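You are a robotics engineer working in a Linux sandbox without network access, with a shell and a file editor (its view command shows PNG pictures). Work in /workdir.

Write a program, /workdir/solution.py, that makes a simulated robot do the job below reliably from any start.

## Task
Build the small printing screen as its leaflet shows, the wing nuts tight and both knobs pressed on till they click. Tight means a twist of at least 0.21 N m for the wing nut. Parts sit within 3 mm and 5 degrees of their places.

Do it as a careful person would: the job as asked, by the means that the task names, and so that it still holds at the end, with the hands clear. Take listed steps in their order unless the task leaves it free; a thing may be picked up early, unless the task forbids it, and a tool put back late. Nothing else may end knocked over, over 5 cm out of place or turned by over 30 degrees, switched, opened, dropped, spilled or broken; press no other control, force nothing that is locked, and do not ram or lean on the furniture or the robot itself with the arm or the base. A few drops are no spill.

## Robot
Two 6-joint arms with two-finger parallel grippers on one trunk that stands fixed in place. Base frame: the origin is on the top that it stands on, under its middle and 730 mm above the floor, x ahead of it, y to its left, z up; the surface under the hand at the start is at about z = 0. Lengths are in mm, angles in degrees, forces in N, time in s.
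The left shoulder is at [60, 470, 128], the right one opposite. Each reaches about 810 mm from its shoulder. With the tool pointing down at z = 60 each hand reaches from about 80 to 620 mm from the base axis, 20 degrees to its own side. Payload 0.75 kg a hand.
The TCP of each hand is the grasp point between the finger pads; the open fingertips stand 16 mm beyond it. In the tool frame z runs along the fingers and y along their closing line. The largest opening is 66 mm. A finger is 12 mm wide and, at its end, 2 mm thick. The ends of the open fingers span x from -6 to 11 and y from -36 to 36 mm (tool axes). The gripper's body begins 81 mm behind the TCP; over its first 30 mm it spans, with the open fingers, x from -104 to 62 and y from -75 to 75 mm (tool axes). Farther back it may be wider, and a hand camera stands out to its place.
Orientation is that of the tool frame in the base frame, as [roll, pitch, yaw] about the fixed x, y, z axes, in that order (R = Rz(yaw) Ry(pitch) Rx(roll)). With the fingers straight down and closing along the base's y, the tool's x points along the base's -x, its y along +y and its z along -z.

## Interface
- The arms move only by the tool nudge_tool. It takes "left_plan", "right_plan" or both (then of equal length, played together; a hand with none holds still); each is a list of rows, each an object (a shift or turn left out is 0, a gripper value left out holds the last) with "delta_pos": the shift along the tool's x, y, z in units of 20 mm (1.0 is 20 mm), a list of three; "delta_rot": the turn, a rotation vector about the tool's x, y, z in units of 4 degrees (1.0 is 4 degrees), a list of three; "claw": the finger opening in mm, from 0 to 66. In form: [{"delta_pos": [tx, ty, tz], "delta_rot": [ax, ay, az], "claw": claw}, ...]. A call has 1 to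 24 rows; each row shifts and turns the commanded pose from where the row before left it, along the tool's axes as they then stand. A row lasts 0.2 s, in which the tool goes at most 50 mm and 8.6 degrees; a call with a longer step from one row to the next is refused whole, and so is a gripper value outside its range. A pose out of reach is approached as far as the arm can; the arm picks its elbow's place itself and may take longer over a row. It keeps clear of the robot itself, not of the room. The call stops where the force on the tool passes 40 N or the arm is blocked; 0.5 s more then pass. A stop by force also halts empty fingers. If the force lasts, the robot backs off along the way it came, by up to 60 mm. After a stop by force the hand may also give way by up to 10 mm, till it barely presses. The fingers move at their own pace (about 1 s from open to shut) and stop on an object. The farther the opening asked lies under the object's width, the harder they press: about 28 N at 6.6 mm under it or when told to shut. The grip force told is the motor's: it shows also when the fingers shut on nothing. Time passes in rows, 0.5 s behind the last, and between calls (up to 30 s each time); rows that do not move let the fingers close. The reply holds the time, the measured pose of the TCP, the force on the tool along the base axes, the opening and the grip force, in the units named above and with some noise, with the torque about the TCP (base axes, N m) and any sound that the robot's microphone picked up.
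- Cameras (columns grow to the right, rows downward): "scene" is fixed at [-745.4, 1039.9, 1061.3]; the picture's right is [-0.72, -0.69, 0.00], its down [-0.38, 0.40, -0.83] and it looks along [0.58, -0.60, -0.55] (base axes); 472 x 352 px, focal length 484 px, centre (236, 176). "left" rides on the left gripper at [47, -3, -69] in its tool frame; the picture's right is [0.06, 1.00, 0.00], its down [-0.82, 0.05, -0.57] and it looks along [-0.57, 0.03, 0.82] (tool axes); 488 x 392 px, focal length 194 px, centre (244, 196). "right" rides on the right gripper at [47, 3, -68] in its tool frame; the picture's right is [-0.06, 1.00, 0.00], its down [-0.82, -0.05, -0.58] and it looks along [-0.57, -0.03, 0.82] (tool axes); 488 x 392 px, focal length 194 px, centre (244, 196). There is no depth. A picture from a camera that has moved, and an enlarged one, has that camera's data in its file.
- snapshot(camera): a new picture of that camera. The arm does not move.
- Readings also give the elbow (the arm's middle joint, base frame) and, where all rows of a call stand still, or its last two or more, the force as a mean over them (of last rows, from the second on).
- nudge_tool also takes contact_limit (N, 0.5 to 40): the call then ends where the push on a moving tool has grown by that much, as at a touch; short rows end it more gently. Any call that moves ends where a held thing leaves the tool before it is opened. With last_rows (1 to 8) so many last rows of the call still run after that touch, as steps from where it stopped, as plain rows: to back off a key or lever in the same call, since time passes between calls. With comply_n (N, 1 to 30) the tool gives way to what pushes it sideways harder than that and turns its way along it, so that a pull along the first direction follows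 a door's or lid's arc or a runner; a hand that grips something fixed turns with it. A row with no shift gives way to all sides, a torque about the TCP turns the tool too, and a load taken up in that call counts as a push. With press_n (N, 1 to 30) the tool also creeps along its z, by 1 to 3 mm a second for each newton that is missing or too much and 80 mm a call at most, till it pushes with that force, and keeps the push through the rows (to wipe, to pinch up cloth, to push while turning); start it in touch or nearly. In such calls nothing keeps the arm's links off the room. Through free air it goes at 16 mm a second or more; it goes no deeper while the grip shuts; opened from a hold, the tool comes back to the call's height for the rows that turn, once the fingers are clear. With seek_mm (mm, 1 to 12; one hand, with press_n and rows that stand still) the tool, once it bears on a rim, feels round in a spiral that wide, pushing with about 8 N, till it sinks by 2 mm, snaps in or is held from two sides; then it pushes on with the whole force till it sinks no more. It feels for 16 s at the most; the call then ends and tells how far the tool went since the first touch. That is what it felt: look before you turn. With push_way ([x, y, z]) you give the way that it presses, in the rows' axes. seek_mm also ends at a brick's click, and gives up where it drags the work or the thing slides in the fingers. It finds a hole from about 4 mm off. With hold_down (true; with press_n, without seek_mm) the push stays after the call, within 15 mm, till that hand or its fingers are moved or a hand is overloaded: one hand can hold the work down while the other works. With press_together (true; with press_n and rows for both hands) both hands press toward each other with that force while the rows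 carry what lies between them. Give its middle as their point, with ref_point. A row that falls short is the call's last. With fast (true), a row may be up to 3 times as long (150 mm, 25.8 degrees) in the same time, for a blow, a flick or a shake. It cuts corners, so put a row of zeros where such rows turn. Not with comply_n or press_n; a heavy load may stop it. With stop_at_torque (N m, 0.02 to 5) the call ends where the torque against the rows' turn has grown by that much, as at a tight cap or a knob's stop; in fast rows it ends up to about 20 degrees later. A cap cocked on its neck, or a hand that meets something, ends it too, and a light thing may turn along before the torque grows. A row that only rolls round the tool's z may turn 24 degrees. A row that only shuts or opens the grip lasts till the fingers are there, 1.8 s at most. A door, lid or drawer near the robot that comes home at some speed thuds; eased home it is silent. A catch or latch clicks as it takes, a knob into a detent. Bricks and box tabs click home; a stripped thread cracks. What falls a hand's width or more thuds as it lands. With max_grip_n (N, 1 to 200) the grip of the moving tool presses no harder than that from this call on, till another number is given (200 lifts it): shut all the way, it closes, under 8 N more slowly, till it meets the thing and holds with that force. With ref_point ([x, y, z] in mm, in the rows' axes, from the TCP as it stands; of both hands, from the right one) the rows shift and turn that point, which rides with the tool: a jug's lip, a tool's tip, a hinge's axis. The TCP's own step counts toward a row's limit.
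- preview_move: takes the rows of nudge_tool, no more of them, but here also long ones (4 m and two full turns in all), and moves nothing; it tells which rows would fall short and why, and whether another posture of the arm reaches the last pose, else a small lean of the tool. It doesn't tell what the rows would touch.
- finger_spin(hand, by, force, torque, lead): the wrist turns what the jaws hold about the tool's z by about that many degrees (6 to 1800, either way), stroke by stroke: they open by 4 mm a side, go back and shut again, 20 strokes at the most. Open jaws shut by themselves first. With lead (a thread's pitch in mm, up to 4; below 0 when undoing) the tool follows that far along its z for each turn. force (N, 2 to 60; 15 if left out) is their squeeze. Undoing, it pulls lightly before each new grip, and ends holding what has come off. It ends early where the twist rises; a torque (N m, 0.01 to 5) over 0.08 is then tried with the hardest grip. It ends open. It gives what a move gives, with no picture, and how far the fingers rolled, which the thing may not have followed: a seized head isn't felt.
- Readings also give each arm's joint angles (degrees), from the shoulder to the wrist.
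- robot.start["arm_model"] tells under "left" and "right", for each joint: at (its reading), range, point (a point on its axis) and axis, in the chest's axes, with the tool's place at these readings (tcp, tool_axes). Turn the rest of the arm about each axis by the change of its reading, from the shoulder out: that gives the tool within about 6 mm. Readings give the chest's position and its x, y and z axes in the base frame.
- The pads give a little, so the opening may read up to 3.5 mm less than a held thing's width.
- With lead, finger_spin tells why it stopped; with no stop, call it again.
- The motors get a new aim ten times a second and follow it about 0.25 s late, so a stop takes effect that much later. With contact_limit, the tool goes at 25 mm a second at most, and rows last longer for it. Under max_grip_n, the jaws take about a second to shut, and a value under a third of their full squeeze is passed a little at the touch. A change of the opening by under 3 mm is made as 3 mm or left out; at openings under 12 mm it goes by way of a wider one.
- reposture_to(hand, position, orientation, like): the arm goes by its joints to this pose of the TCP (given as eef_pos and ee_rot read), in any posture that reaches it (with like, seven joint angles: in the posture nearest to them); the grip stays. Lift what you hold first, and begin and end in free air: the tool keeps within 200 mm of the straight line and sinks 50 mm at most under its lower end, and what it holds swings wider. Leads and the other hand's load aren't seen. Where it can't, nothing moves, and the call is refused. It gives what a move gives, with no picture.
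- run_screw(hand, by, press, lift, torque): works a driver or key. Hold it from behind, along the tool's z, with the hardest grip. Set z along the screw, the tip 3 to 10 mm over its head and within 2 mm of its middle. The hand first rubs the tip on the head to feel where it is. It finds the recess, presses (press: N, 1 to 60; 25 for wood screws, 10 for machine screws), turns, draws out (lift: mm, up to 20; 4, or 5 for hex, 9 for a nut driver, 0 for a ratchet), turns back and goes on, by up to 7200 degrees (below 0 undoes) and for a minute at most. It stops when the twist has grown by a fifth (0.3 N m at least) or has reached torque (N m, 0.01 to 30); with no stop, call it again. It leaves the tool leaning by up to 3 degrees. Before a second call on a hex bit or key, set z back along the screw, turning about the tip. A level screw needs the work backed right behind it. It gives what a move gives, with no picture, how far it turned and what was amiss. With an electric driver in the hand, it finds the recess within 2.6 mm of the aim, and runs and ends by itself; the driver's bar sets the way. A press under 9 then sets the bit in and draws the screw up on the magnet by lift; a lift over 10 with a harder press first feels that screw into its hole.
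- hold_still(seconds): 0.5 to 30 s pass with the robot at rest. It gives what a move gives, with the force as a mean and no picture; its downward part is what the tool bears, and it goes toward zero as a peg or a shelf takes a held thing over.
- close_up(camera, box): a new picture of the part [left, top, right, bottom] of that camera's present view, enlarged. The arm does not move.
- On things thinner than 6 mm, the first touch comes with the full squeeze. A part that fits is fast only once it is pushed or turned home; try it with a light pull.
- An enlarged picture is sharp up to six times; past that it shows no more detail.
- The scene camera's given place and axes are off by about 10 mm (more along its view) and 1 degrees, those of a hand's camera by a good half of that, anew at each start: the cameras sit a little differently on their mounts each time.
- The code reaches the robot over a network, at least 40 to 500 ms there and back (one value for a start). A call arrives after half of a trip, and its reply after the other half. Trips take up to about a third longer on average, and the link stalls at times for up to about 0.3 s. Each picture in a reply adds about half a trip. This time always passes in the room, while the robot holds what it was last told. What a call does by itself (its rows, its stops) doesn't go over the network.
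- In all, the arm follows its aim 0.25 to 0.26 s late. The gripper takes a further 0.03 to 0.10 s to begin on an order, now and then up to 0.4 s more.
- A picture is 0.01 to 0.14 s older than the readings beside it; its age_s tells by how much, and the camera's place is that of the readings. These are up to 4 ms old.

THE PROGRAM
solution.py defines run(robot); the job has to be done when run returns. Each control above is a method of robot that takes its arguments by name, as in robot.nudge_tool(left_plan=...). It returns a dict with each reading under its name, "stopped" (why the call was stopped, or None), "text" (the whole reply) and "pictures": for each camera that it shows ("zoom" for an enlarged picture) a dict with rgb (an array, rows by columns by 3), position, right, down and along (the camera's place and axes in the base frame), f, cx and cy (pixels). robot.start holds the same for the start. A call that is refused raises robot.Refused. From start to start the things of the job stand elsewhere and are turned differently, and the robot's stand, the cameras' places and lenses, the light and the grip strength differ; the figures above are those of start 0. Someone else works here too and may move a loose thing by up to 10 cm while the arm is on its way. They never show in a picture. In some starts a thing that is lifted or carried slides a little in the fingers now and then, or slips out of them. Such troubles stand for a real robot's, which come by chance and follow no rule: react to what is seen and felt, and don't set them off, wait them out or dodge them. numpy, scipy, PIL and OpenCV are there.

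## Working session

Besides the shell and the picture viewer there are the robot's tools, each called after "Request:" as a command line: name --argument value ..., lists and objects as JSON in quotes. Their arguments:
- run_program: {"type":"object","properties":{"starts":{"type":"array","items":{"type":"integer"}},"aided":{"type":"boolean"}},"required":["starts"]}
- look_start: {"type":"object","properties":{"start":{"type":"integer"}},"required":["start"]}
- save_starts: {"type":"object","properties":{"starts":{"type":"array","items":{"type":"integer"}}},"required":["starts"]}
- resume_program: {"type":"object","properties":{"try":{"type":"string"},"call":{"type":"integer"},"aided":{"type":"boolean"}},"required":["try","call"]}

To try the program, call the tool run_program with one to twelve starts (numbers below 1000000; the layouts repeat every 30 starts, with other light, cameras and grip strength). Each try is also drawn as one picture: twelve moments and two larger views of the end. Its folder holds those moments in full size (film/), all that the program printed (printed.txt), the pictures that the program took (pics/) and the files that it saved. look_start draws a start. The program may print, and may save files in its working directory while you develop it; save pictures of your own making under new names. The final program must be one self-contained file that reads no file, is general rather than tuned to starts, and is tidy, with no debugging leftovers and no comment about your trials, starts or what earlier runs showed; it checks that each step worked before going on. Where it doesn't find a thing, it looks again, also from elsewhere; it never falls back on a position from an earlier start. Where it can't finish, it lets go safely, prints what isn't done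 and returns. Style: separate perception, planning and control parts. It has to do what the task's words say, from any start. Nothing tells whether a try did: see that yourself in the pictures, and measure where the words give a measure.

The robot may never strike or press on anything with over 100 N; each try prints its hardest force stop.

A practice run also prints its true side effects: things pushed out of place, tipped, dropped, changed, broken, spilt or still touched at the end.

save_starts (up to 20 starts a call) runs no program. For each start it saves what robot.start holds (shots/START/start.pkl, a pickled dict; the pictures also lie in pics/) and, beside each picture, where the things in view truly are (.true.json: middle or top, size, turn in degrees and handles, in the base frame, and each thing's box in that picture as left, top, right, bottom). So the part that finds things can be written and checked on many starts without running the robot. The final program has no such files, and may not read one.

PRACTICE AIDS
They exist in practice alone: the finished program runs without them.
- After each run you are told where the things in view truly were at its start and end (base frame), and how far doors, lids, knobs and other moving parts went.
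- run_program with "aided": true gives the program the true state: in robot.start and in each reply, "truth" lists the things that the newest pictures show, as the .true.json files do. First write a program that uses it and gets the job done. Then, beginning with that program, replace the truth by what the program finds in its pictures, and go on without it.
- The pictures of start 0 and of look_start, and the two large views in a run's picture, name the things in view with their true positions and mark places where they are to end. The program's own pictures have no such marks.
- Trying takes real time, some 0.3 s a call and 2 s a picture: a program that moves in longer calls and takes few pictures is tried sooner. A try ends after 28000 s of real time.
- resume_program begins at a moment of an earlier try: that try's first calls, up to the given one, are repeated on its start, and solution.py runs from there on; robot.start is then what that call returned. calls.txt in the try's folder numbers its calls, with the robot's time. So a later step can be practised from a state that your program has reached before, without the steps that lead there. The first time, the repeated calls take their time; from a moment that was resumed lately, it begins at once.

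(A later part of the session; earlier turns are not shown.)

```bash
cd /workdir; dev/n.sh 071_start54 0 99999 170 | grep -n -E "SETBACK|transfer" | tail -22
```

```text
273:738 transfer right wing nut [368.7 -208.1 6.4] tilt 91.93 -> None [375.1 -307 4.5] 41.0 cost 36.11 leans 168.0 141.01
284:766 transfer right wing nut [212.3 -446.6 6.5] tilt 89.81 -> None [435.1 -313 4.5] 41.0 cost 91.88 leans 180.0 130.96
295:792 transfer right wing nut [419.8 -309.8 6.1] tilt 119.41 -> None [437.8 -225.5 7] 90.0 cost 2.18 leans 180.0 150.58
306:819 transfer right wing nut [428.5 -227.9 6.5] tilt 89.68 -> None [435.1 -307 4.5] 41.0 cost 33.52 leans 164.93 142.55
317:846 transfer right wing nut [419.4 -319 6] tilt 119.31 -> None [337.8 -325.5 7] 90.0 cost 9.02 leans 180.0 150.69
328:873 transfer right wing nut [327.3 -330.2 5.5] tilt 89.21 -> None [334.5 -327.4 4] 35.67 cost 29.82 leans 165.3 137.94
339:900 transfer right wing nut [396.3 -266.5 9.8] tilt 0.11 -> 0 [368.1 -121.9 24.6] 0.32 cost 4.98 leans 180.0 179.74
349:916 SETBACK a wing nut sits askew in the fingers
360:1013 transfer right wing nut [334.6 -327.3 9.8] tilt 0.09 -> 3 [196 -113.9 24.5] 0.0 cost 6.53 leans 180.0 179.91
382:1058 SETBACK stopped in row 1 (right hand): the held thing left the tool; the commanded pose is now the measured one
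388:1143 transfer right wing nut [376.1 -305.9 9.7] tilt 0.14 -> 0 [368.7 -117.8 24.5] 0.0 cost 16.69 leans 180.0 179.86
458:1306 transfer right wing nut [329.6 -266.8 9.7] tilt 0.44 -> 3 [211.5 -115.6 25.7] 0.32 cost 19.16 leans 180.0 179.31
526:1466 transfer right wing nut [395.7 -267.6 9.6] tilt 0.04 -> None [310 10 2] 0.0 cost 9.93 leans 168.0 168.02
537:1499 transfer left wing nut [312 9.1 11.5] tilt 0.07 -> 2 [213.3 116.1 25.1] 0.38 cost 6.2 leans 180.0 179.55
557:1537 SETBACK a wing nut sits askew in the fingers
573:1658 transfer left wing nut [312.2 8.1 11.2] tilt 0.37 -> 1 [386 123.7 24.5] 0.0 cost 10.29 leans 180.0 179.63
658:1862 SETBACK no wing nut is in sight and within reach
670:1954 SETBACK no wing nut is in sight and within reach
691:2067 SETBACK no wing nut is in sight and within reach
714:2183 SETBACK no wing nut is in sight and within reach
726:2275 SETBACK no wing nut is in sight and within reach
749:2393 SETBACK no wing nut is in sight and within reach
```

```bash
cd /workdir; dev/n.sh 071_start54 1013 1145 170; awk '$1>=1030 && $1<=1075 && $1+0==$1' runs/071_start54/replies.txt | cut -c1-260; python3 dev/ks.py 071_start54 1020 1150 '*'
```

```text
1013 fits wing nut 0.88 wing nut 0.00
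1013 inspect right wing nut [396 -266 9] wing nut [-0.3 -1.6 0.6] 0.04
1013 transfer right wing nut [334.6 -327.3 9.8] tilt 0.09 -> 3 [196 -113.9 24.5] 0.0 cost 6.53 leans 180.0 179.91
1018 check wing nut 0.88 310 [-0.1 0.1 -0.1 0.1 -0.1 -0]
1020 settled 1 0.45 [-0.1 0.1 0 0.2 -0.2 -0.4]
1021 settled 0 0.45 [-0.1 0.1 0 0.2 -0.2 -0.4]
1022 at grip [0.7 0.1 1.1 -0.1 0.1 -0.2]
1023 gripped 31.6 33.4 [0.8 0.1 1.3 -0 0.1 -0.2]
1029 panel 0.66 189 [0.8 -1.2 1 0.3 -0.1 0.3]
1029 hold 0.79 467 [0 0.2 -0.5 0.5 0.2 -0.1]
1029 depth 0.95 [0.5 0.1 0.3]
1029 pins 1 0.97 155 [-0.6 0.2 0 0 0 -0]
1035 settled 1 0.76 [-0 -0 -0.2 0.1 0.2 -0]
1036 offset [0 0 0] landed [-0.1 0 0]
1039 hold 0.83 294 [0.2 0.1 -0.4 0 0.3 0.2]
1039 lifted [-0.5 -0.7 13.9] washer 0.67 [-0.4 0.7 17.2] -4.0
1041 hold 0.87 294 [-0 -0 -0 0 -0 -0.1]
1041 lifted [-0.3 -0.6 23.6] washer 0.67 [-0 1 26.9] -4.3
1049 panel 0.84 171 [0.5 -0.8 -0.2 -0.1 -0 -0.1]
1049 hold 0.83 463 [-0.1 -0 0.1 -0 -0.1 -0.1]
1049 depth 0.96 [-0.4 -0.1 0.5]
1049 pins 1 0.82 211 [-0.1 -0.3 0 0 0 -0]
1056 settled 2 0.91 [0.1 0.1 -0.3 -0.1 0.2 0.1]
1057 offset [0.1 0 -0] landed [0.6 0.1 -0]
1058 SETBACK stopped in row 1 (right hand): the held thing left the tool; the commanded pose is now the measured one
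1138 panel again [0.77, 0.72, 0.83, 0.81, 0.72] [0.8 4.3 -0.6 -0.7 0 -0.9]
1138 spots 0.64[436 -546] 0.59[220 -178] 0.41[330 -266] 0.37[396 -266] 0.37[376 -306] 0.13[348 92] 0.13[564 -520] 0.12[262 28] 0.11[280 22] 0.11[258 -20] 0.11[252 100] 0.
1138 survey [287.7 1.7] -92.42 wall -582.0 knob[436 -546 15] knob[220 -178 15] wing nut[330 -267 10] wing nut[396 -268 10] wing nut[376 -306 10]
1143 fits wing nut 0.00 wing nut 0.38 knob 0.00 knob 0.00
1143 inspect right wing nut [196 -113.9 33.5]
1143 transfer right wing nut [376.1 -305.9 9.7] tilt 0.14 -> 0 [368.7 -117.8 24.5] 0.0 cost 16.69 leans 180.0 179.86
1034 nudge r t=1341.0 n=6  p=[197.5, -114.4, 64.2] F=[-2.0, -4.4, 0.3] M=[-0.12, 0.0, 0.07] gap=31.6 32.7 
1035 nudge r t=1342.7 n=5  p=[197.0, -115.7, 54.5] F=[-0.2, -1.2, 0.4] M=[0.13, -0.09, 0.01] gap=31.6 32.8 
1036 nudge r t=1343.8 n=2  p=[196.7, -116.3, 50.1] F=[-2.3, -4.4, 3.7] M=[0.04, -0.05, 0.0] gap=31.6 33.2 
1037 nudge r t=1344.7 n=1  p=[196.4, -116.8, 50.3] F=[-2.2, -3.4, -0.7] M=[0.18, -0.11, 0.0] gap=31.6 32.7 
1038 nudge r t=1348.6 n=16  p=[196.7, -116.5, 50.6] F=[-0.9, -2.0, 0.2] M=[-0.03, -0.07, 0.05] gap=31.6 33.2 
1039 nudge r t=1349.9 n=3  p=[195.7, -117.0, 57.5] F=[0.4, 1.4, -4.0] M=[-0.06, 0.08, -0.03] gap=31.2 33.0 
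1041 nudge r t=1351.7 n=3  p=[195.7, -116.8, 67.2] F=[0.5, 0.9, -4.3] M=[0.2, -0.05, -0.02] gap=31.2 32.8 
1043 nudge r t=1355.1 n=11  p=[195.8, -116.4, 70.2] F=[1.8, 3.2, -2.4] M=[-0.1, 0.07, -0.03] gap=31.2 32.7 
1044 nudge r t=1356.4 n=3  p=[195.9, -116.5, 70.4] F=[0.3, 0.3, -1.3] M=[0.15, 0.01, 0.0] gap=31.2 33.1 
1045 nudge r t=1358.0 n=4  p=[196.1, -115.5, 81.4] F=[1.2, 1.2, -4.0] M=[0.15, -0.05, -0.02] gap=31.2 33.0 
1047 nudge r t=1359.6 n=4  p=[146.3, -114.4, 81.6] F=[1.6, 5.4, -0.1] M=[-0.18, -0.03, 0.07] gap=31.2 33.1 
1048 repos r t=1360.5 n=0 {'position': [145.2686893162863, -112.69017352155856, 90.99912117216795], 'orientation': [-178.32795681363893, 3.545911154230628, -3.0562961681615217]} p=[146.2, -114.5, 81.6] F=[1.1, 6.1, -0.9] M=[-0.17, 0.03, 0.06] gap=31.2 32.9 
1049 nudge r t=1362.0 n=4  p=[146.2, -115.3, 66.2] F=[-0.8, 0.7, 2.1] M=[-0.17, 0.02, 0.04] gap=31.2 33.5 
1054 nudge r t=1366.1 n=8  p=[199.4, -114.2, 63.4] F=[-2.2, -4.3, 0.0] M=[-0.01, -0.04, -0.03] gap=31.2 33.0 
1055 nudge r t=1367.8 n=5  p=[197.5, -117.2, 55.2] F=[1.3, 1.2, 3.1] M=[-0.21, 0.07, 0.05] gap=31.2 33.3 
1056 nudge r t=1369.5 n=5  p=[198.1, -116.0, 54.5] F=[0.8, 1.2, 2.3] M=[-0.2, 0.01, 0.05] gap=31.2 33.1 
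1057 nudge r t=1370.6 n=2  p=[197.8, -116.9, 49.8] F=[-1.4, -5.3, 4.5] M=[0.17, -0.05, 0.01] gap=31.2 33.2 
1058 nudge r t=1371.6 n=1  p=[197.8, -116.9, 48.7] F=[0.4, -0.2, 1.1] M=[-0.15, 0.13, -0.03] gap=0.0 28.8 ['stopped in row 1 (right hand): the held thing left the tool; the commanded pose is now the measured one']
1059 nudge r t=1373.3 n=2  p=[198.1, -116.6, 48.6] F=[-0.2, 1.4, 1.6] M=[-0.14, 0.08, 0.0] gap=19.9 0.1 
1060 repos r t=1374.3 n=0 {'position': [198.1, -116.6, 63.6], 'orientation': [180.0, 3.699999999999999, -3.600000000000005]} p=[195.6, -121.9, 50.8] F=[0.0, -0.4, -3.9] M=[0.16, -0.05, -0.02] gap=19.9 0.0 
1062 nudge r t=1377.4 n=11  p=[196.6, -123.2, 132.6] F=[0.5, 1.0, -4.3] M=[0.2, -0.06, -0.03] gap=19.9 0.2 
1064 nudge r t=1383.1 n=24  p=[368.2, -386.1, 228.8] F=[0.9, 0.9, -2.9] M=[0.05, -0.18, -0.01] gap=19.9 0.0 
1066 nudge r t=1384.2 n=1  p=[368.5, -388.8, 230.2] F=[0.9, 0.5, -2.9] M=[-0.02, -0.2, 0.02] gap=19.9 0.1 
1067 repos l t=1385.2 n=0 {'position': [376.2, 394.1, 252.9], 'orientation': [175.4, 2.0000000000000027, 159.2]} p=[374.1, 394.6, 246.8] F=[-4.9, 1.4, -3.6] M=[-0.07, -0.12, 0.0] gap=65.9 0.1 
1068 nudge l t=1386.3 n=2  p=[374.3, 394.6, 247.1] F=[-4.2, 0.8, -4.0] M=[-0.06, -0.16, 0.0] gap=65.9 0.0 
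1070 nudge l t=1388.4 n=6  p=[357.4, 452.0, 222.1] F=[0.4, 0.0, 2.1] M=[-0.1, -0.18, -0.03] gap=65.9 0.1 
1073 nudge l t=1390.8 n=6  p=[455.1, 440.9, 221.2] F=[-6.2, 0.7, -2.2] M=[0.1, 0.16, 0.04] gap=65.9 0.1 
14
```

View /workdir/pics/m.png

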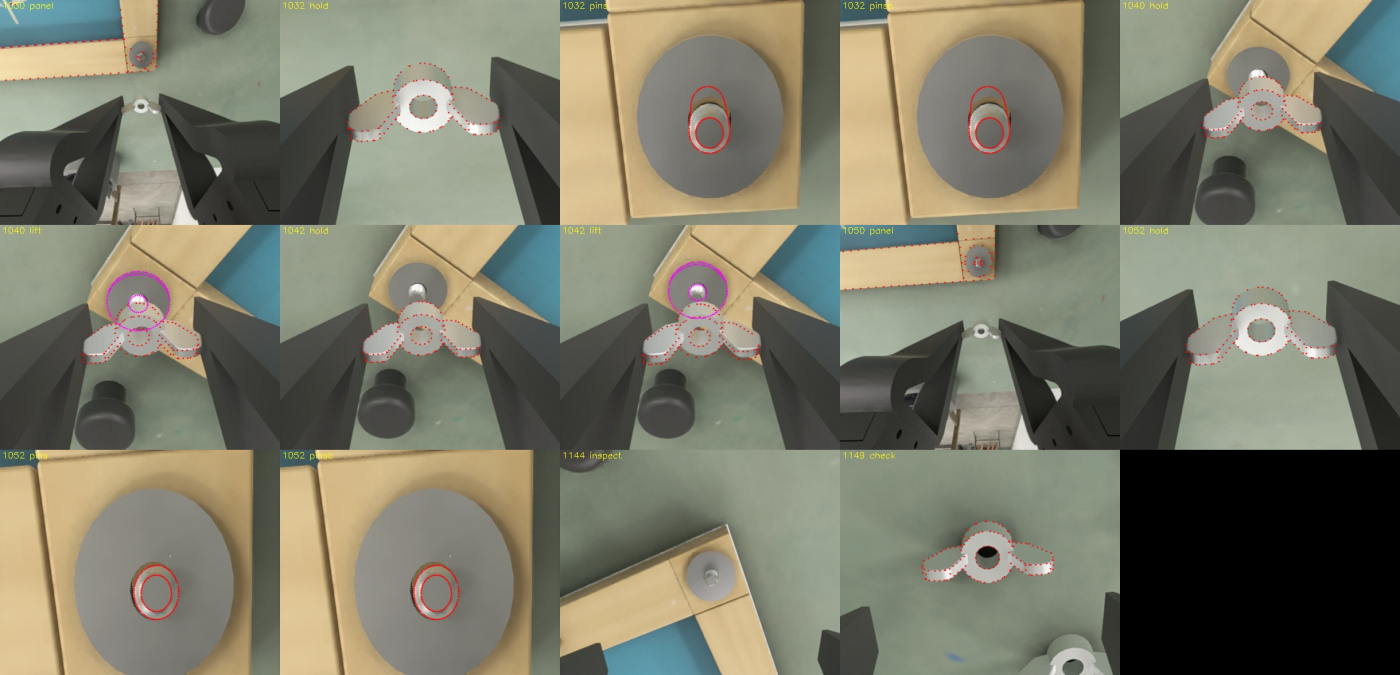

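```bash
cd /workdir; ls runs/071_start54/pics | tail -5; ls runs/071_start54/film; ls runs/071_start54/pics | awk -F_ '$1>1100 && $1<1150' | grep png | head -30
```

```text
976_zoom.png
982_zoom.json
982_zoom.png
997_left.json
997_left.png
00_0s.png
01_81s.png
02_141s.png
03_307s.png
04_591s.png
05_813s.png
06_1112s.png
07_1372s.png
08_1872s.png
09_2558s.png
10_2837s.png
11_3173s.png
1101_zoom.png
1109_right.png
1110_zoom.png
1111_zoom.png
1131_left.png
1134_left.png
1137_left.png
1140_left.png
1143_left.png
1146_left.png
1149_left.png
```

```bash
cd /workdir; ls runs/071_start54/pics/*right.png | sed 's/.*pics.//' | sort -n | awk -F_ '$1>1080' | head -12 | tr '\n' ' '; python3 - <<'E'
import cv2,glob,numpy as np
fs=sorted(glob.glob('/workdir/runs/071_start54/pics/*right.png'),key=lambda f:int(f.split('/')[-1].split('_')[0]))
fs=[f for f in fs if int(f.split('/')[-1].split('_')[0])>1080]
sel=[fs[0],fs[1],fs[2],fs[8],fs[20],fs[-1]]
ims=[cv2.imread(f) for f in sel]
for im,f in zip(ims,sel): cv2.putText(im,f.split('/')[-1],(3,14),0,.5,(0,255,255))
cv2.imwrite('/workdir/pics/m.png',np.vstack([np.hstack(ims[:3]),np.hstack(ims[3:])]))
E
```

```text
1089_right.png 1109_right.png 1169_right.png 1172_right.png 1175_right.png 1178_right.png 1181_right.png 1184_right.png 1188_right.png 1191_right.png 1194_right.png 1197_right.png 
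```

View /workdir/pics/m.png

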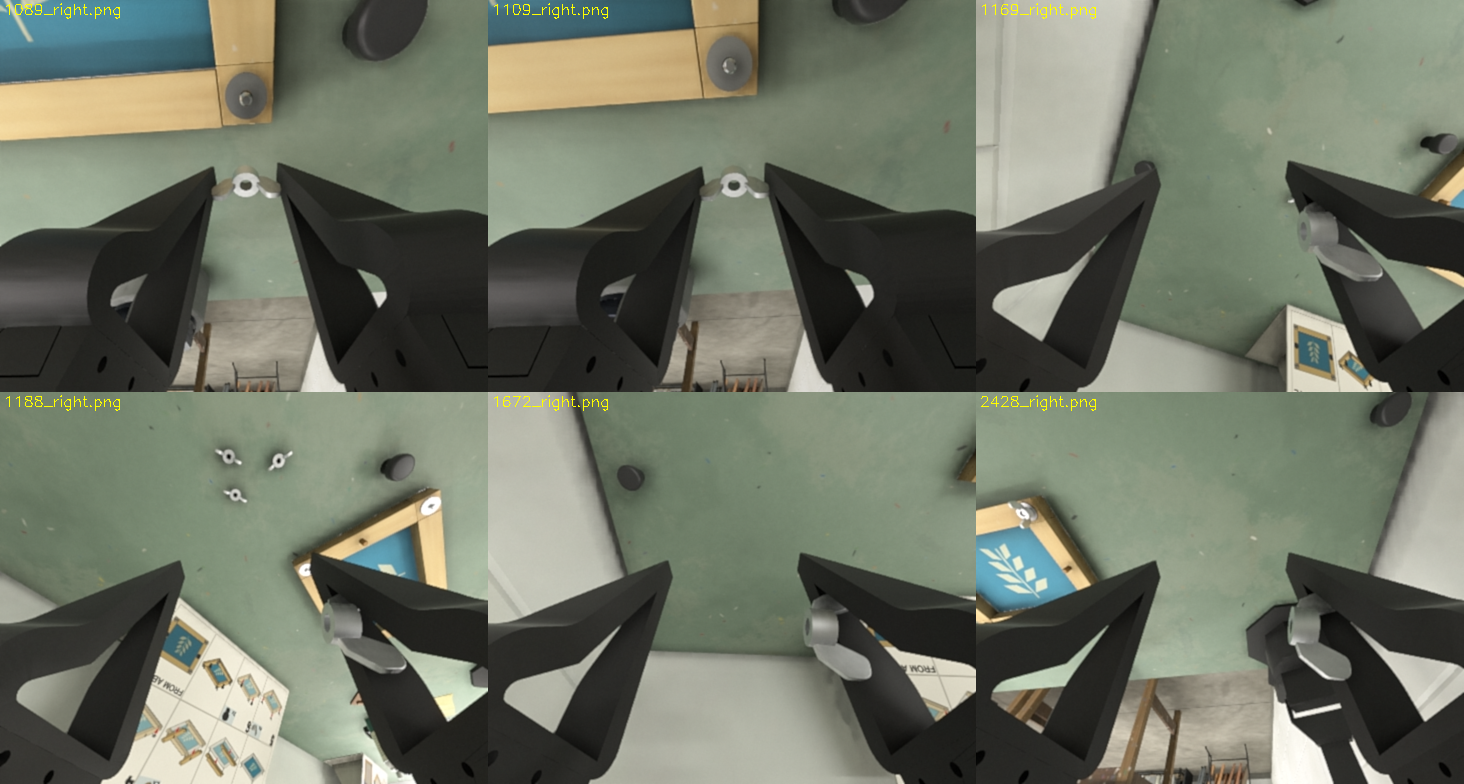

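```bash
cd /workdir; for r in runs/06[6-9]* runs/07*; do grep -H -B40 "SETBACK stopped.*left the tool\|SETBACK a part slipped" $r/replies.txt 2>/dev/null | python3 -c "
import sys,re
L=sys.stdin.read().split('\n')
last=''
for i,l in enumerate(L):
    if 'SETBACK' in l and ('left the tool' in l or 'slipped' in l):
        notes=[x.split('# ')[1][:34] for x in L[max(0,i-40):i] if '# ' in x][-2:]
        print(l.split('/')[1], L[i-1].split('replies.txt-')[-1][:100], notes)
"; done | cut -c1-230
```

```text
066_start10 555 nudge r t=656.9 n=7  p=[226.7, -162.7, 58.4] F=[0.6, 1.0, 1.0] M=[-0.12, 0.12, -0.03] gap=0.0 16 ['hold 0.91 357 [ 0.8  0.5  0.2 -0.1', 'pins 1 0.98 210 [ 1.   0.7  0.   0']
066_start10 721 nudge r t=849.8 n=9  p=[459.0, -182.6, 68.8] F=[-1.1, -1.7, -0.2] M=[0.01, -0.05, 0.04] gap=0.0  ['at grip [ 0.3 -0.8  0.6 -0.  -0.3 ', 'gripped 31.8 22.8 [-0.4 -0.5  0.7 ']
066_start10 1455 nudge r t=1846.9 n=9  p=[374.7, -267.7, 65.8] F=[-0.8, -0.3, -0.9] M=[0.03, 0.03, -0.02] gap=0. ['at grip [-0.7 -0.7 -1.  -0.  -0.1 ', 'gripped 31.5 23.3 [-1.4 -1.  -0.3 ']
066_start10 1556 nudge r t=1957.4 n=9  p=[358.3, -249.7, 55.3] F=[-0.3, 0.4, -0.4] M=[0.05, 0.01, -0.01] gap=0.0 ['at grip [-1.7  0.3 -1.2  0.1 -0.  ', 'gripped 31.8 23.0 [-1.8  0.1 -1.2 ']
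066_start9 574 nudge r t=706.5 n=10  p=[433.7, -242.9, 68.7] F=[-2.0, -1.6, -0.4] M=[0.12, -0.14, 0.0] gap=0.0  ['at grip [-0.4  0.3  1.8 -0.1 -0.2 ', 'gripped 27.0 25.2 [-0.3 -0.3  1.7 ']
066_start9 1253 nudge r t=1541.4 n=1  p=[360.8, -268.3, 26.4] F=[-1.6, -0.4, 1.6] M=[0.07, 0.03, -0.04] gap=0.0 ['settled 1 0.18 [-0.1  0.1 -0.   0.', 'put 0 [-1.5  0.9 -0.1 -0.7 -0.4  0']
067_start47 555 nudge l t=726.5 n=9  p=[442.3, 202.7, 32.5] F=[-2.6, 1.1, -0.8] M=[-0.09, -0.16, 0.02] gap=0.0 2 ['at grip [-0.4  0.2 -1.7  0.4  0.  ', 'gripped 19.2 33.0 [-1.6 -0.6 -1.9 ']
068_start77 641 nudge r t=910.8 n=5  p=[353.2, -141.5, 52.2] F=[-0.1, 0.5, 2.5] M=[-0.18, 0.05, 0.04] gap=0.0 26 ['hold 0.76 365 [ 0.1  0.  -0.1 -0. ', 'pins 1 0.98 146 [ 0.3  0.1  0.  -0']
068_start87 177 nudge l t=231.1 n=10  p=[307.8, 52.5, 71.7] F=[-1.7, 3.2, -1.2] M=[-0.12, -0.12, -0.05] gap=0.0  ['hold 0.91 410 [ 1.8 -0.1  3.1 -0.2', 'pins 2 0.9 448 [ 0.1 -0.3  0.8  0.']
068_start87 315 nudge l t=439.8 n=2  p=[305.5, 56.4, 40.1] F=[-3.3, 5.6, -1.3] M=[-0.15, -0.07, 0.01] gap=0.0 25 ['pins 2 0.92 428 [-0.  -0.2  0.7  0', 'settled 5 1.19 [-0.1  0.1 -0.4  0.']
068_start87 647 nudge l t=870.4 n=10  p=[387.4, 125.2, 95.1] F=[-2.2, 3.1, -0.7] M=[-0.13, -0.14, -0.07] gap=0.0 ['at grip [ 0.7  0.8  0.8 -0.6 -0.4 ', 'gripped 26.8 32.9 [ 0.7  1.   0.8 ']
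068_start87 953 nudge r t=1266.9 n=9  p=[308.1, -4.3, 50.7] F=[3.1, 5.9, 0.6] M=[-0.14, 0.13, -0.03] gap=0.0 25. ['at grip [ 0.2  0.   0.4  0.3  0.1 ', 'gripped 19.6 33.0 [ 0.6 -0.4  0.2 ']
068_start89 327 nudge l t=461.2 n=10  p=[465.2, 21.3, 93.9] F=[3.9, -4.0, 1.5] M=[0.15, 0.12, -0.01] gap=0.0 23. ['at grip [ 0.1  0.9 -2.1  0.2  0.3 ', 'gripped 26.8 31.4 [ 0.5  0.6  0.  ']
068_start89 1064 nudge r t=1557.0 n=2  p=[392.8, -85.2, 56.1] F=[2.9, 3.8, 1.1] M=[-0.11, 0.14, -0.03] gap=0.0 2 ['pins 1 0.64 199 [-0.1  0.   0.   0', 'settled 5 1.21 [-0.1 -0.1 -0.1  0.']
069_start39 579 nudge l t=644.2 n=23  p=[370.1, 46.1, 87.2] F=[0.4, 0.2, 0.2] M=[-0.02, 0.0, -0.04] gap=0.0 25.4 ['at grip [ 0.6 -0.3 -2.2 -0.1  0.2 ', 'gripped 19.1 32.8 [ 0.7 -0.3 -2.4 ']
070_start41 354 nudge l t=534.3 n=10  p=[267.3, 12.5, 74.0] F=[1.6, -3.2, 0.2] M=[0.13, 0.03, 0.0] gap=0.0 24.9  ['at grip [ 1.  -0.6  0.5 -0.2 -0.2 ', 'gripped 26.8 32.0 [ 1.  -0.7  0.6 ']
070_start41 902 nudge r t=1344.3 n=9  p=[327.2, -319.8, 84.1] F=[0.5, -0.3, 0.1] M=[0.06, -0.06, 0.01] gap=0.0 2 ['at grip [ 0.3  1.  -0.   0.1 -0.5 ', 'gripped 31.7 32.2 [-0.4  2.8  0.6 ']
070_start48 854 nudge r t=1136.5 n=2  p=[196.7, -163.0, 45.3] F=[-1.4, -1.8, 0.5] M=[-0.06, -0.01, -0.02] gap=11 ['pins 1 0.94 197 [ 0.5  0.1  0.   0', 'settled 4 0.32 [-0.3  0.  -0.2  0.']
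070_start52 168 nudge l t=246.7 n=11  p=[296.4, 123.6, 101.2] F=[-1.7, 2.6, -0.3] M=[-0.11, -0.1, -0.01] gap=0.0 ['gripped 26.9 29.7 [-0.1 -0.6 -0.4 ', 'hold 0.96 413 [-0.8  0.5  0.  -0.1']
070_start52 645 nudge r t=878.5 n=22  p=[432.9, -164.2, 114.9] F=[2.7, 2.9, 1.7] M=[-0.13, 0.08, 0.01] gap=0.0 2 ['gripped 26.9 30.0 [-0.6  1.2  0.5 ', 'hold 0.82 554 [-0.2 -0.4  0.7  0.5']
071_start42 748 nudge r t=934.3 n=1  p=[367.9, -323.5, 26.8] F=[-1.1, -0.7, -0.3] M=[-0.05, -0.01, 0.01] gap=0.0 ['settled 1 0.38 [-0.   0.1 -0.2  0.', 'put 1 [-0.   0.5 -0.8  0.3  0.2 -0']
071_start53 479 nudge l t=625.3 n=9  p=[397.3, 281.5, 32.2] F=[-1.2, 1.2, -0.7] M=[-0.09, -0.08, 0.04] gap=0.0 2 ['at grip [ 0.3 -0.2 -2.5 -0.4  0.  ', 'gripped 19.2 32.5 [ 0.2 -0.1 -2.6 ']
071_start53 807 nudge r t=1047.3 n=12  p=[273.5, -347.5, 111.1] F=[2.1, 0.8, 0.8] M=[-0.04, 0.01, 0.02] gap=0.0  ['at grip [-1.3  0.4 -0.2  0.  -0.3 ', 'gripped 7.5 32.8 [-0.7  0.8  0.8  ']
071_start54 1058 nudge r t=1371.6 n=1  p=[197.8, -116.9, 48.7] F=[0.4, -0.2, 1.1] M=[-0.15, 0.13, -0.03] gap=0.0 ['settled 2 0.91 [ 0.1  0.1 -0.3 -0.', 'offset [ 0.1  0.  -0. ] landed [ 0']
071_start56 200 nudge l t=307.7 n=10  p=[424.0, 230.9, 83.8] F=[-0.6, 1.4, -1.3] M=[-0.11, -0.06, 0.04] gap=0.0  ['at grip [-0.8  0.3 -1.4 -0.   0.2 ', 'gripped 27.0 27.6 [-0.7  0.2 -1.3 ']
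```

```bash
cd /workdir; cat src/h_arm.py src/f_paths.py
```

```text
# ======================================================================================
# Control: one arm
# ======================================================================================


COMPLIANCE = np.array([0.126, 0.126, 0.115, 0.7, 0.43, 1.0])
RUN_UP = np.array([0.3, 0.6, 0.6, 0.6, 0.6, 0.6])


class Blocked(Exception):
    """A move could not be planned, or was stopped on its way."""


class OutOfReach(Blocked):
    """A move was not begun, as the arm would not get there."""


def read_pose(reply, side):
    R = Rotation.from_euler("xyz", reply[side + "_ee_rot"], degrees=True).as_matrix()
    return pose(R, reply[side + "_eef_pos"])


class Arm:
    """Moves a hand to true poses, making up for the joints' offsets and their friction."""

    def __init__(self, robot, side, room):
        self.robot, self.side, self.room = robot, side, room
        self.take(robot.start)
        self.calibration = Calibration(side, self.read, camera_pose(robot.start["pictures"][side]))
        self.command = self.read
        self.aim, self.lag, self.in_step = self.q, np.zeros(6), False
        self.sounds, self.pair = "", [self]
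        first = robot.start["pictures"][side]
        self.lens = (first["f"], np.array([first["cx"], first["cy"]]), np.array(first["rgb"].shape[1::-1], float))

    def take(self, reply):
        side = self.side
        self.reply = {key: value for key, value in reply.items() if key != "pictures"}
        self.read = read_pose(reply, side)
        self.gap, self.squeeze = reply[side + "_finger_gap"], reply[side + "_finger_force"]
        rough = np.array(reply[side + "_joint angles"])[[0, 1, 3, 4, 5, 6]] * JOINT_SIGN[side]
        weight = 1 / np.array([0.08, 0.08, 0.08, 0.04, 0.04, 0.04])
        J = jacobian(side, rough) * weight[:, None]
        miss = weight * pose_error(self.read, forward(side, rough))
        self.q = rough + np.linalg.solve(J.T @ J + np.eye(6) / 0.04 ** 2, J.T @ miss)

    @property
    def tool(self):
        return self.calibration.tool(self.q)

    def slack(self, q):
        """Middle and half width of the range of commands within which a joint stays at q."""
        load = gravity_load(self.side, q)
        middle = np.array([0, -0.2, 0, 0, 0, 0]) - load * COMPLIANCE + self.lag
        return middle, np.array([0.17, 0.23 + 0.081 * abs(load[1]), 0.42, 0.16, 0.22, 0.17])

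    def joints(self, tool):
        """The joint readings for a true pose; a joint may stay beyond its range, but not go farther."""
        q = self.calibration.joints(tool)
        if (q is None or np.any(q < np.minimum(JOINT_LOW, self.q) - 3) or np.any(q > np.maximum(JOINT_HIGH, self.q) + 3)
                or not OUTWARD_STOP - 1.5 < inward_turn(self.side, q) < INWARD_STOP + 1.5):
            raise OutOfReach("a pose is out of reach")
        return q

    def rows_to(self, aims):
        """Rows for a list of joint commands, kept within the shoulder's stops and split where a step is too long."""
        rows, command, last = [], self.command, self.aim
        for aim in aims:
            aim = np.r_[np.clip(inward_turn(self.side, aim), OUTWARD_STOP, INWARD_STOP) * JOINT_SIGN[self.side][0], aim[1:]]
            for parts in itertools.count(1):
                poses = [command] + [forward(self.side, q) for q in np.linspace(last, aim, parts + 1)[1:]]
                steps = [inverse(a) @ b for a, b in zip(poses, poses[1:])]
                turns = [vector_of(step[:3, :3]) for step in steps]
                if max(norm(step[:3, 3]) for step in steps) < 48 and max(map(norm, turns)) < 8.3:
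                    break
                if parts > 60:
                    raise Blocked("the command is too far from the joints")
            rows += [({"delta_pos": (step[:3, 3] / 20).tolist(), "delta_rot": (turn / 4).tolist()}, end, q)
                     for step, turn, end, q in zip(steps, turns, poses[1:], np.linspace(last, aim, parts + 1)[1:])]
            command, last = poses[-1], aim
        return rows

    def play(self, rows, **options):
        """Plays rows; tells why they were stopped, if they were. A stop cancels the commands of both arms."""
        try:
            reply = self.robot.nudge_tool(**{self.side + "_plan": rows}, **options)
        except self.robot.Refused as refusal:
            raise Blocked(f"a move was refused ({refusal})") from refusal
        self.sounds += str(reply.get("heard", ""))
        stopped = reply["stopped"] or ("out of reach" in reply["text"] and "the hand fell short of a pose")
        for arm in self.pair:
            arm.take(reply)
            if stopped:
                arm.aim = arm.q + arm.slack(arm.q)[0]
                arm.command, arm.in_step = forward(arm.side, arm.aim), False
        return stopped

    def send(self, aims, rest=0, claw=None, check=False, **options):
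        """Plays joint commands; raises Blocked where the robot stops them."""
        rows = self.rows_to(aims)
        rows += [({}, *(rows[-1][1:] if rows else (self.command, self.aim)))] * rest
        if claw is not None:
            rows[0] = (dict(rows[0][0], claw=float(claw)), *rows[0][1:])
        for k in range(0, len(rows), 24):
            batch = rows[k:k + 24]
            plan = [row for row, _, _ in batch]
            if check and "would fall short" in self.robot.preview_move(**{self.side + "_plan": plan})["text"]:
                raise OutOfReach("a move would fall short")
            stopped = self.play(plan, **options)
            if stopped:
                raise Blocked(stopped)
            self.command, self.aim = batch[-1][1:]

    def follow(self, path, rest=0, claw=None):
        """Goes through joint readings; each command leads its joint by the friction."""
        aims, last, lead = [], self.q, np.zeros(6)
        for q in path:
            middle, half = self.slack(q)
            lead = np.where(np.abs(q - last) > 0.02, np.sign(q - last), lead)
            last = np.where(np.abs(q - last) > 0.02, q, last)
            aims.append(q + middle + 0.85 * lead * half)
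        self.send(aims, rest, claw, check=norm(path[-1] - self.q) > 8)

    def sync(self):
        """Makes the robot's command known, in free air: where it is, or after a stop a little higher."""
        swung = [forward(self.side, np.clip(self.q - (0, a, -b, 0, 0, 0), JOINT_LOW, JOINT_HIGH))
                 for a, b in ((2, 0), (6, 4), (12, 8))]
        for goal in [self.command] if self.in_step else [shift(z=15) @ self.read] + swung:
            turn = Rotation.from_matrix(goal[:3, :3]).as_euler("xyz", degrees=True)
            if within_limits(solve_joints(self.side, goal), -3):
                try:
                    self.take(self.robot.reposture_to(hand=self.side, position=goal[:3, 3].tolist(), orientation=turn.tolist(),
                                                      like=list(self.reply[self.side + "_joint angles"])))
                except self.robot.Refused:
                    continue
                self.command, self.aim, self.lag, self.in_step = goal, solve_joints(self.side, goal), np.zeros(6), True
                return

    def line(self, goal, step=10.0, rest=0, claw=None):
        """A straight move that slows down toward its end."""
        start = self.tool
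        miss = pose_error(goal, start)
        count = int(np.ceil(max(norm(miss[:3]) / step, norm(miss[3:]) / 5, 1)))
        self.follow([self.joints(blend(start, goal, t)) for t in eased(count)], rest, claw)

    def swing(self, goal, step=40.0, rest=0, claw=None, load=TIP):
        """A move round the shoulder, for long ways at a safe height."""
        path = self.room.route(self.side, self.q, self.joints(goal), load, step)
        if path is None:
            raise Blocked("no clear way to a pose")
        self.follow(path, rest, claw)

    def above(self, tool, rise):
        """The pose this much higher: straight above, or swung up by the shoulder where that is out of reach."""
        straight = shift(z=rise) @ tool
        if within_limits(self.calibration.joints(straight), 1):
            return straight
        return self.swung_up(tool, rise)

    def swung_up(self, tool, rise):
        q = self.joints(tool)
        q[1] += rise / jacobian(self.side, q)[2, 1]
        return self.calibration.tool(q)

    def settle(self, goal, across, points=((0, 0, 0),), tries=14):
        """Runs up to a pose from above, learning the joints' lag, till these points of the tool are in line."""
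        q, held_up = self.joints(goal), 0
        sinking = np.linalg.solve(jacobian(self.side, q), (0, 0, -6, 0, 0, 0))
        way, run_up = np.where(sinking < -0.15, -1, 1), np.clip(np.abs(sinking), RUN_UP, 1.3)
        for attempt in range(tries + 1):
            low = goal[2, 3] - self.tool[2, 3]
            miss = apply(goal, points) - apply(self.swung_up(self.tool, low), points)
            worst = max(np.linalg.norm(miss * (1, 1, 0.5), axis=1).max() / across, abs(low) / 2.5)
            if worst < 1 + attempt / 12 or attempt == tries:
                break
            held_up = (held_up + 1) * (attempt > 0 and low < -3.5)
            if held_up > 1:
                raise Blocked("the hand rests on something")
            middle, half = self.slack(q)
            self.send([q + middle + way * (half - (2 * half + run_up) * t) for t in (1, 1, 0.5, 0)], rest=1)
            self.lag = np.clip(self.lag + (q - self.q) * max(0.8 / (attempt + 1) ** 0.8, 0.25), -0.9, 0.9)
        note('settled', attempt, worst, self.lag)

    def come_down(self, goal, across, clear=0.0, beyond=0.0):
        """Lowers the tool to a goal or a little beyond; from the height `clear` on it keeps to a straight line."""
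        if clear > 7:
            self.settle(self.above(goal, clear), 1.8, tries=3)
            self.line(self.swung_up(goal, 4))
        self.settle(self.swung_up(goal, 4), across, tries=6)
        self.dip(self.tool[2, 3] - goal[2, 3] + beyond)

    def dip(self, depth, force=0.0):
        """Lowers the tool by the shoulder alone, which keeps it on its line, and presses with this force."""
        goal = self.q.copy()
        goal[1] += depth / -jacobian(self.side, self.q)[2, 1]
        middle, half = self.slack(goal)
        self.send([goal + middle + (0, half[1], 0, 0, 0, 0) + self.give(goal, force)], rest=1)

    def give(self, q, force):
        """How far the commands must lead the joints for the tool to press down with this force."""
        return -COMPLIANCE * np.degrees(jacobian(self.side, q)[2]) * force / 1000

    def roll(self, angle, step=23.0, **options):
        """Turns the tool about its own axis; tells whether it was stopped on the way."""
        count = int(np.ceil(abs(angle) / step))
        stopped = self.play([{"delta_rot": [0, 0, angle / count / 4]}] * count, **options)
        if not stopped:
            self.aim = self.aim + (0, 0, 0, 0, 0, angle)
            self.command = self.command @ pose(rot_z(angle))
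        return stopped

    def relax(self):
        """Takes the push off all joints."""
        self.send([self.q + self.slack(self.q)[0]])

        self.play([{"claw": float(opening)}, {}])
        return self.gap

    @property
    def push(self):
        """The force (N) with which the tool presses down."""
        return self.reply[self.side + "_contact_force"][2]

    @property
    def torque(self):
        """The torque (N m) about the upright axis that resists a clockwise turn."""
        return self.reply[self.side + "_moment"][2]

    def picture_of(self, data, blockers=()):
        q = self.calibration.joints_of_picture(data)
        tool = self.calibration.tool(q)
        picture = Picture(data, tool @ self.calibration.mount(), finger_blockers(tool, self.gap) + list(blockers))
        picture.side, picture.q, picture.tool = self.side, q, tool
        return picture

    def look(self):
        return self.picture_of(self.robot.snapshot(camera=self.side)["pictures"][self.side])

    def enlarged(self, points, camera):
        """The data of a close-up that holds these points, as seen from this camera pose."""
        focus, centre, size = self.lens
        Y = apply(inverse(camera), points)
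        uv = np.clip(focus * Y[:, :2] / np.maximum(Y[:, 2:], 1) + centre, 0, size)
        half = size / 2 * np.clip(((uv.max(0) - uv.min(0) + 6) / size).max(), 1 / 6, 1)
        middle = np.clip((uv.max(0) + uv.min(0)) / 2, half, size - half)
        box = np.r_[middle - half, middle + half].tolist()
        return self.robot.close_up(camera=self.side, box=box)["pictures"]["zoom"]

    def look_closely(self, points):
        return self.picture_of(self.enlarged(points, self.tool @ self.calibration.mount()))
# ======================================================================================
# Planning: reach and ways
# ======================================================================================

TIP = np.array([(0.0, 0.0, FINGERTIP)])
CAN_HEIGHT = 158.0
SURVEY_VIEWS = ((8, 290, 0, -14), (8, 390, 0, 0), (8, 480, 0, 12), (33, 480, 0, 12), (60, 480, 0, 12), (66, 390, 0, 0),
                (37, 390, 0, 0), (37, 290, 0, -14), (66, 290, 0, -14), (55, 330, 140, 0), (25, 330, 150, 0))
OUTER_VIEWS = ((-14, 300, 0, -14), (-14, 470, 0, 12), (-32, 400, 0, 0), (-42, 290, 0, -14))


def eased(count):
    """Shares of a way, one for each row, with shorter steps at both ends."""
    steps = np.r_[0.5, np.ones(count - 1), 0.35, 0.15] if count > 1 else np.array([0.6, 0.3, 0.1])
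    return np.cumsum(steps) / steps.sum()


def swing_path(side, q0, q1, load, step):
    """Joint angles on a way by the joints, raised where the load would dip under its height at both ends."""
    def lowest(q):
        return min(apply(forward(side, q), load), key=lambda point: point[2])
    probe = [forward(side, q) for q in np.linspace(q0, q1, 9)]
    moves = np.abs([pose_error(b, a) for a, b in zip(probe, probe[1:])])
    count = 8 * max(np.linalg.norm(moves[:, :3], axis=1).max() / step, np.linalg.norm(moves[:, 3:], axis=1).max() / 7.3)
    path, heights = [], (lowest(q0)[2], lowest(q1)[2])
    for t in eased(int(count) + 1):
        q = q0 + t * (q1 - q0)
        for _ in range(2):
            point = lowest(q)
            q[1] -= np.degrees(max(np.interp(t, (0, 1), heights) - point[2], 0) / max(radius_of(side, point), 150))
        path.append(q)
    return path


def from_feet(X):
    """How far each point stays from the arms' feet."""
    beyond = np.c_[X[:, 0] - 105, np.abs(np.abs(X[:, 1]) - 470) - 32, X[:, 2] - 53]
    return np.linalg.norm(np.maximum(beyond, 0), axis=1) - 55


@functools.lru_cache(maxsize=64)
def hand_balls(half_opening):
    """Centres and radii of balls round the hand that the robot keeps off its own body."""
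    balls = [(0, half_opening, -5, 23), (0, half_opening + 4, -47, 40), (0, 55, -98, 37), (-85, 0, -135, 45), (68, 0, -89, 9)]
    balls = np.array([(x, way * y, z, radius) for x, y, z, radius in balls for way in (1, -1)], float)
    return balls[:, :3], balls[:, 3]


class Room:
    """What hands and arms must keep off: the table, the robot's mast and feet, the leaflet and the side wall."""

    HAND = np.array([(x, way * y, z) for x, y in ((-104, 45), (-50, 75), (45, 75), (95, 25))
                     for way in (1, -1) for z in (-81, -120)], float)

    def __init__(self):
        self.wall = -575.0
        self.leaflet = (-220.0, 280.0, 550.0)
        self.clutter = distances(np.zeros(GRID.shape[:2], bool))
        self.joint_offsets = {side: np.zeros(6) for side in SHOULDER}
        self.daring = 0.0

    def take_limits(self, fixed, cloth, seen):
        """Reads the places of the wall, the leaflet and other people's things from the map; what is unseen is walled off."""
        x, y = GRID[:, 0, 0], GRID[0, :, 1]
        self.clutter = distances(fixed & ~cloth & (y > 290) & (x[:, None] > 220))
        walled = (fixed[(x > 250) & (x < 550)].mean(0) > 0.5) & (y < -500)
        self.wall = y[walled].max() + 4 if walled.any() else y[seen[(x > 250) & (x < 550)].mean(0) > 0.5].min()
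        labels = cv2.connectedComponents(opened(fixed, 20).astype(np.uint8))[1]
        ahead = labels[x > 560][:, np.abs(y) < 300]
        if ahead.any():
            X = GRID[labels == np.bincount(ahead[ahead > 0]).argmax()]
            foot = X[X[:, 0] < X[:, 0].min() + 70]
            self.leaflet = (foot[:, 1].min(), foot[:, 1].max(), X[:, 0].min())

    def on_table(self, p):
        """Whether a point lies on the part of the table that the arms work on."""
        within_reach = 112 < min(radius_of(side, p) for side in SHOULDER) < 720
        return within_reach and p[0] > 40 and self.wall + 8 < p[1] < 560 and self.clutter[cells_of(p)] > 35

    def intrusion(self, tool, load):
        """How much too near the hand and its load come to other people's things, which may all be as tall as the can."""
        if self.clutter[cells_of(tool[:3, 3])] > 300:
            return 0.0
        centres, radii = hand_balls(round(load[0, 1]))
        X = apply(tool, np.vstack([centres, (0, 0, -140), (0, 0, -HAND), self.HAND, load]))
        gaps = np.hypot(self.clutter[cells_of(X)], np.maximum(X[:, 2] - CAN_HEIGHT, 0))
        return max(12 - (gaps - np.r_[radii, 50, 50, np.zeros(len(self.HAND) + len(load))]).min(), 0)

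    def clearance(self, side, q, load):
        """How far the arm and its load stay from all that; `load` is points in the tool's frame, a fingertip's first."""
        T, points, _ = chain(side, q)
        hand, carried = apply(T, self.HAND), apply(T, load)
        shoulder_back = SHOULDER[side] + rot_z(q[0]) @ rot_y(q[1]) @ (-25, 0, 320)
        X = np.vstack([hand, carried, points[3] + (40, 0, 0)])
        right, left, front = self.leaflet
        leaflet = np.max([X[:, 1] - left - 10, right - 10 - X[:, 1], front + 0.5 * X[:, 2] - X[:, 0], X[:, 2] - 290], axis=0)
        return min(hand[:, 2].min() - 4, leaflet.min(), hand[:, 1].min() - self.wall - 8, points[3, 1] - self.wall - 60,
                   shoulder_back[1] - self.wall - 15, points[2, 1] - self.wall - 69, carried[:, 1].min() - self.wall,
                   np.hypot(X[:, 0], X[:, 1]).min() - 68, from_feet(carried).min(), self.from_body(side, q, T, load[0, 1]))

    def from_body(self, side, q, tool, half_opening):
        """How far the arm is from where the robot, going by its readings, stops it short of its own body.

        That is known only roughly; `daring` is how much nearer than usual it may be tried.
        """
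        read = q - self.joint_offsets[side]
        from_stops = min(inward_turn(side, read) - OUTWARD_STOP, INWARD_STOP - inward_turn(side, read))
        centres, radii = hand_balls(round(half_opening))
        tool = forward(side, read) if radius_of(side, tool[:3, 3]) < 330 else tool
        return min((from_feet(apply(tool, centres)) - radii).min() + self.daring, 5 * (from_stops - 0.8))

    def posture(self, side, tool, margin=7.0, opening=30):
        """The joint angles for a pose that the arm can take freely, else None."""
        q = solve_joints(side, tool)
        if q is None or not within_limits(q - self.joint_offsets[side], margin):
            return None
        return q if self.clearance(side, q, fingertips(opening)) > margin else None

    def reachable(self, side, tool, margin=7.0):
        return self.posture(side, tool, margin) is not None

    def route(self, side, q0, q1, load, step):
        """Joint angles on the clearest of a few ways, straight by the joints or by a folded posture; else None."""
        folded = solve_joints(side, from_shoulder(side, 35, 340, 200))
        first, second = (np.r_[folded[:5], q[5]] for q in (q0, q1))
        offsets, ways = self.joint_offsets[side], []
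        needed = min(0, *(self.clearance(side, q + offsets, load) for q in (q0, q1))) - 5
        for stops in ([q0, q1], [q0, first, second, q1]):
            path = [q for a, b in zip(stops, stops[1:]) for q in swing_path(side, a, b, load, step)]
            if min(self.clearance(side, q + offsets, load) for q in path) > needed:
                intrusions = [self.intrusion(forward(side, q + offsets), load) for q in [q0] + path]
                ways.append((max(intrusions), path))
                if max(intrusions) < max(intrusions[0], intrusions[-1]) + 2:
                    break
        return min(ways, key=lambda way: way[0])[1] if ways else None


def from_shoulder(side, azimuth, radius, z, turn=0.0, lean=0.0):
    """A tool pose by its bearing (toward the other arm) and distance from the shoulder."""
    azimuth *= -1 if side == "left" else 1
    p = SHOULDER[side] * (1, 1, 0) + rot_z(azimuth) @ (radius, 0, z)
    return tool_pose(p, azimuth + turn, lean)


def sweet_spot(side):
    """The place on the table where this arm works most easily."""
    return from_shoulder(side, 32, 370, 0)[:3, 3]


def survey_poses(side, views, vary):
    """Tool poses high over the table, each given by bearing, distance, turn and lean; `vary` moves them a little."""
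    return [from_shoulder(side, azimuth + 4 * vary, radius, 220, min(turn - 25 * vary, 155) * JOINT_SIGN[side][0], lean)
            for azimuth, radius, turn, lean in views]


def bearing(side, p):
    return heading(np.asarray(p)[:2] - SHOULDER[side][:2])


def radius_of(side, p):
    return norm(np.asarray(p)[:2] - SHOULDER[side][:2])


def panel_views(room, side, centre, count=9):
    """Tool poses that show the panel from postures as unlike as may be."""
    options = []
    for turn, lean, bank, distance in itertools.product(range(-150, 151, 50), (-35, -15, 0, 20), (-22, 0, 22), (150, 230)):
        outward = bearing(side, centre)
        R = rot_z(outward) @ rot_y(lean) @ rot_x(bank) @ tool_pose((0, 0, 0), turn)[:3, :3]
        T = pose(R, centre - R @ (47 - 0.13 * (distance + 69), 0, distance))
        if T[2, 3] > 115 and room.reachable(side, T, 12) and apply(T, Room.HAND)[:, 2].min() > 150:
            options.append((solve_joints(side, T), T, distance))
    if not options:
        return []
    scale = np.array([10, 20, 25, 30, 25, 90])
    chosen = [min(options, key=lambda o: abs(o[0][5]) + abs(o[0][3]) + abs(o[0][4] - 65) - o[2])]
    while len(chosen) < min(count, len(options)):
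        chosen.append(max(options, key=lambda o: min(norm((o[0] - c[0]) / scale) for c in chosen)))
    tour = [chosen.pop(0)]
    while chosen:
        tour.append(chosen.pop(int(np.argmin([np.abs(c[0] - tour[-1][0]).sum() for c in chosen]))))
    return [T for _, T, _ in tour]
```

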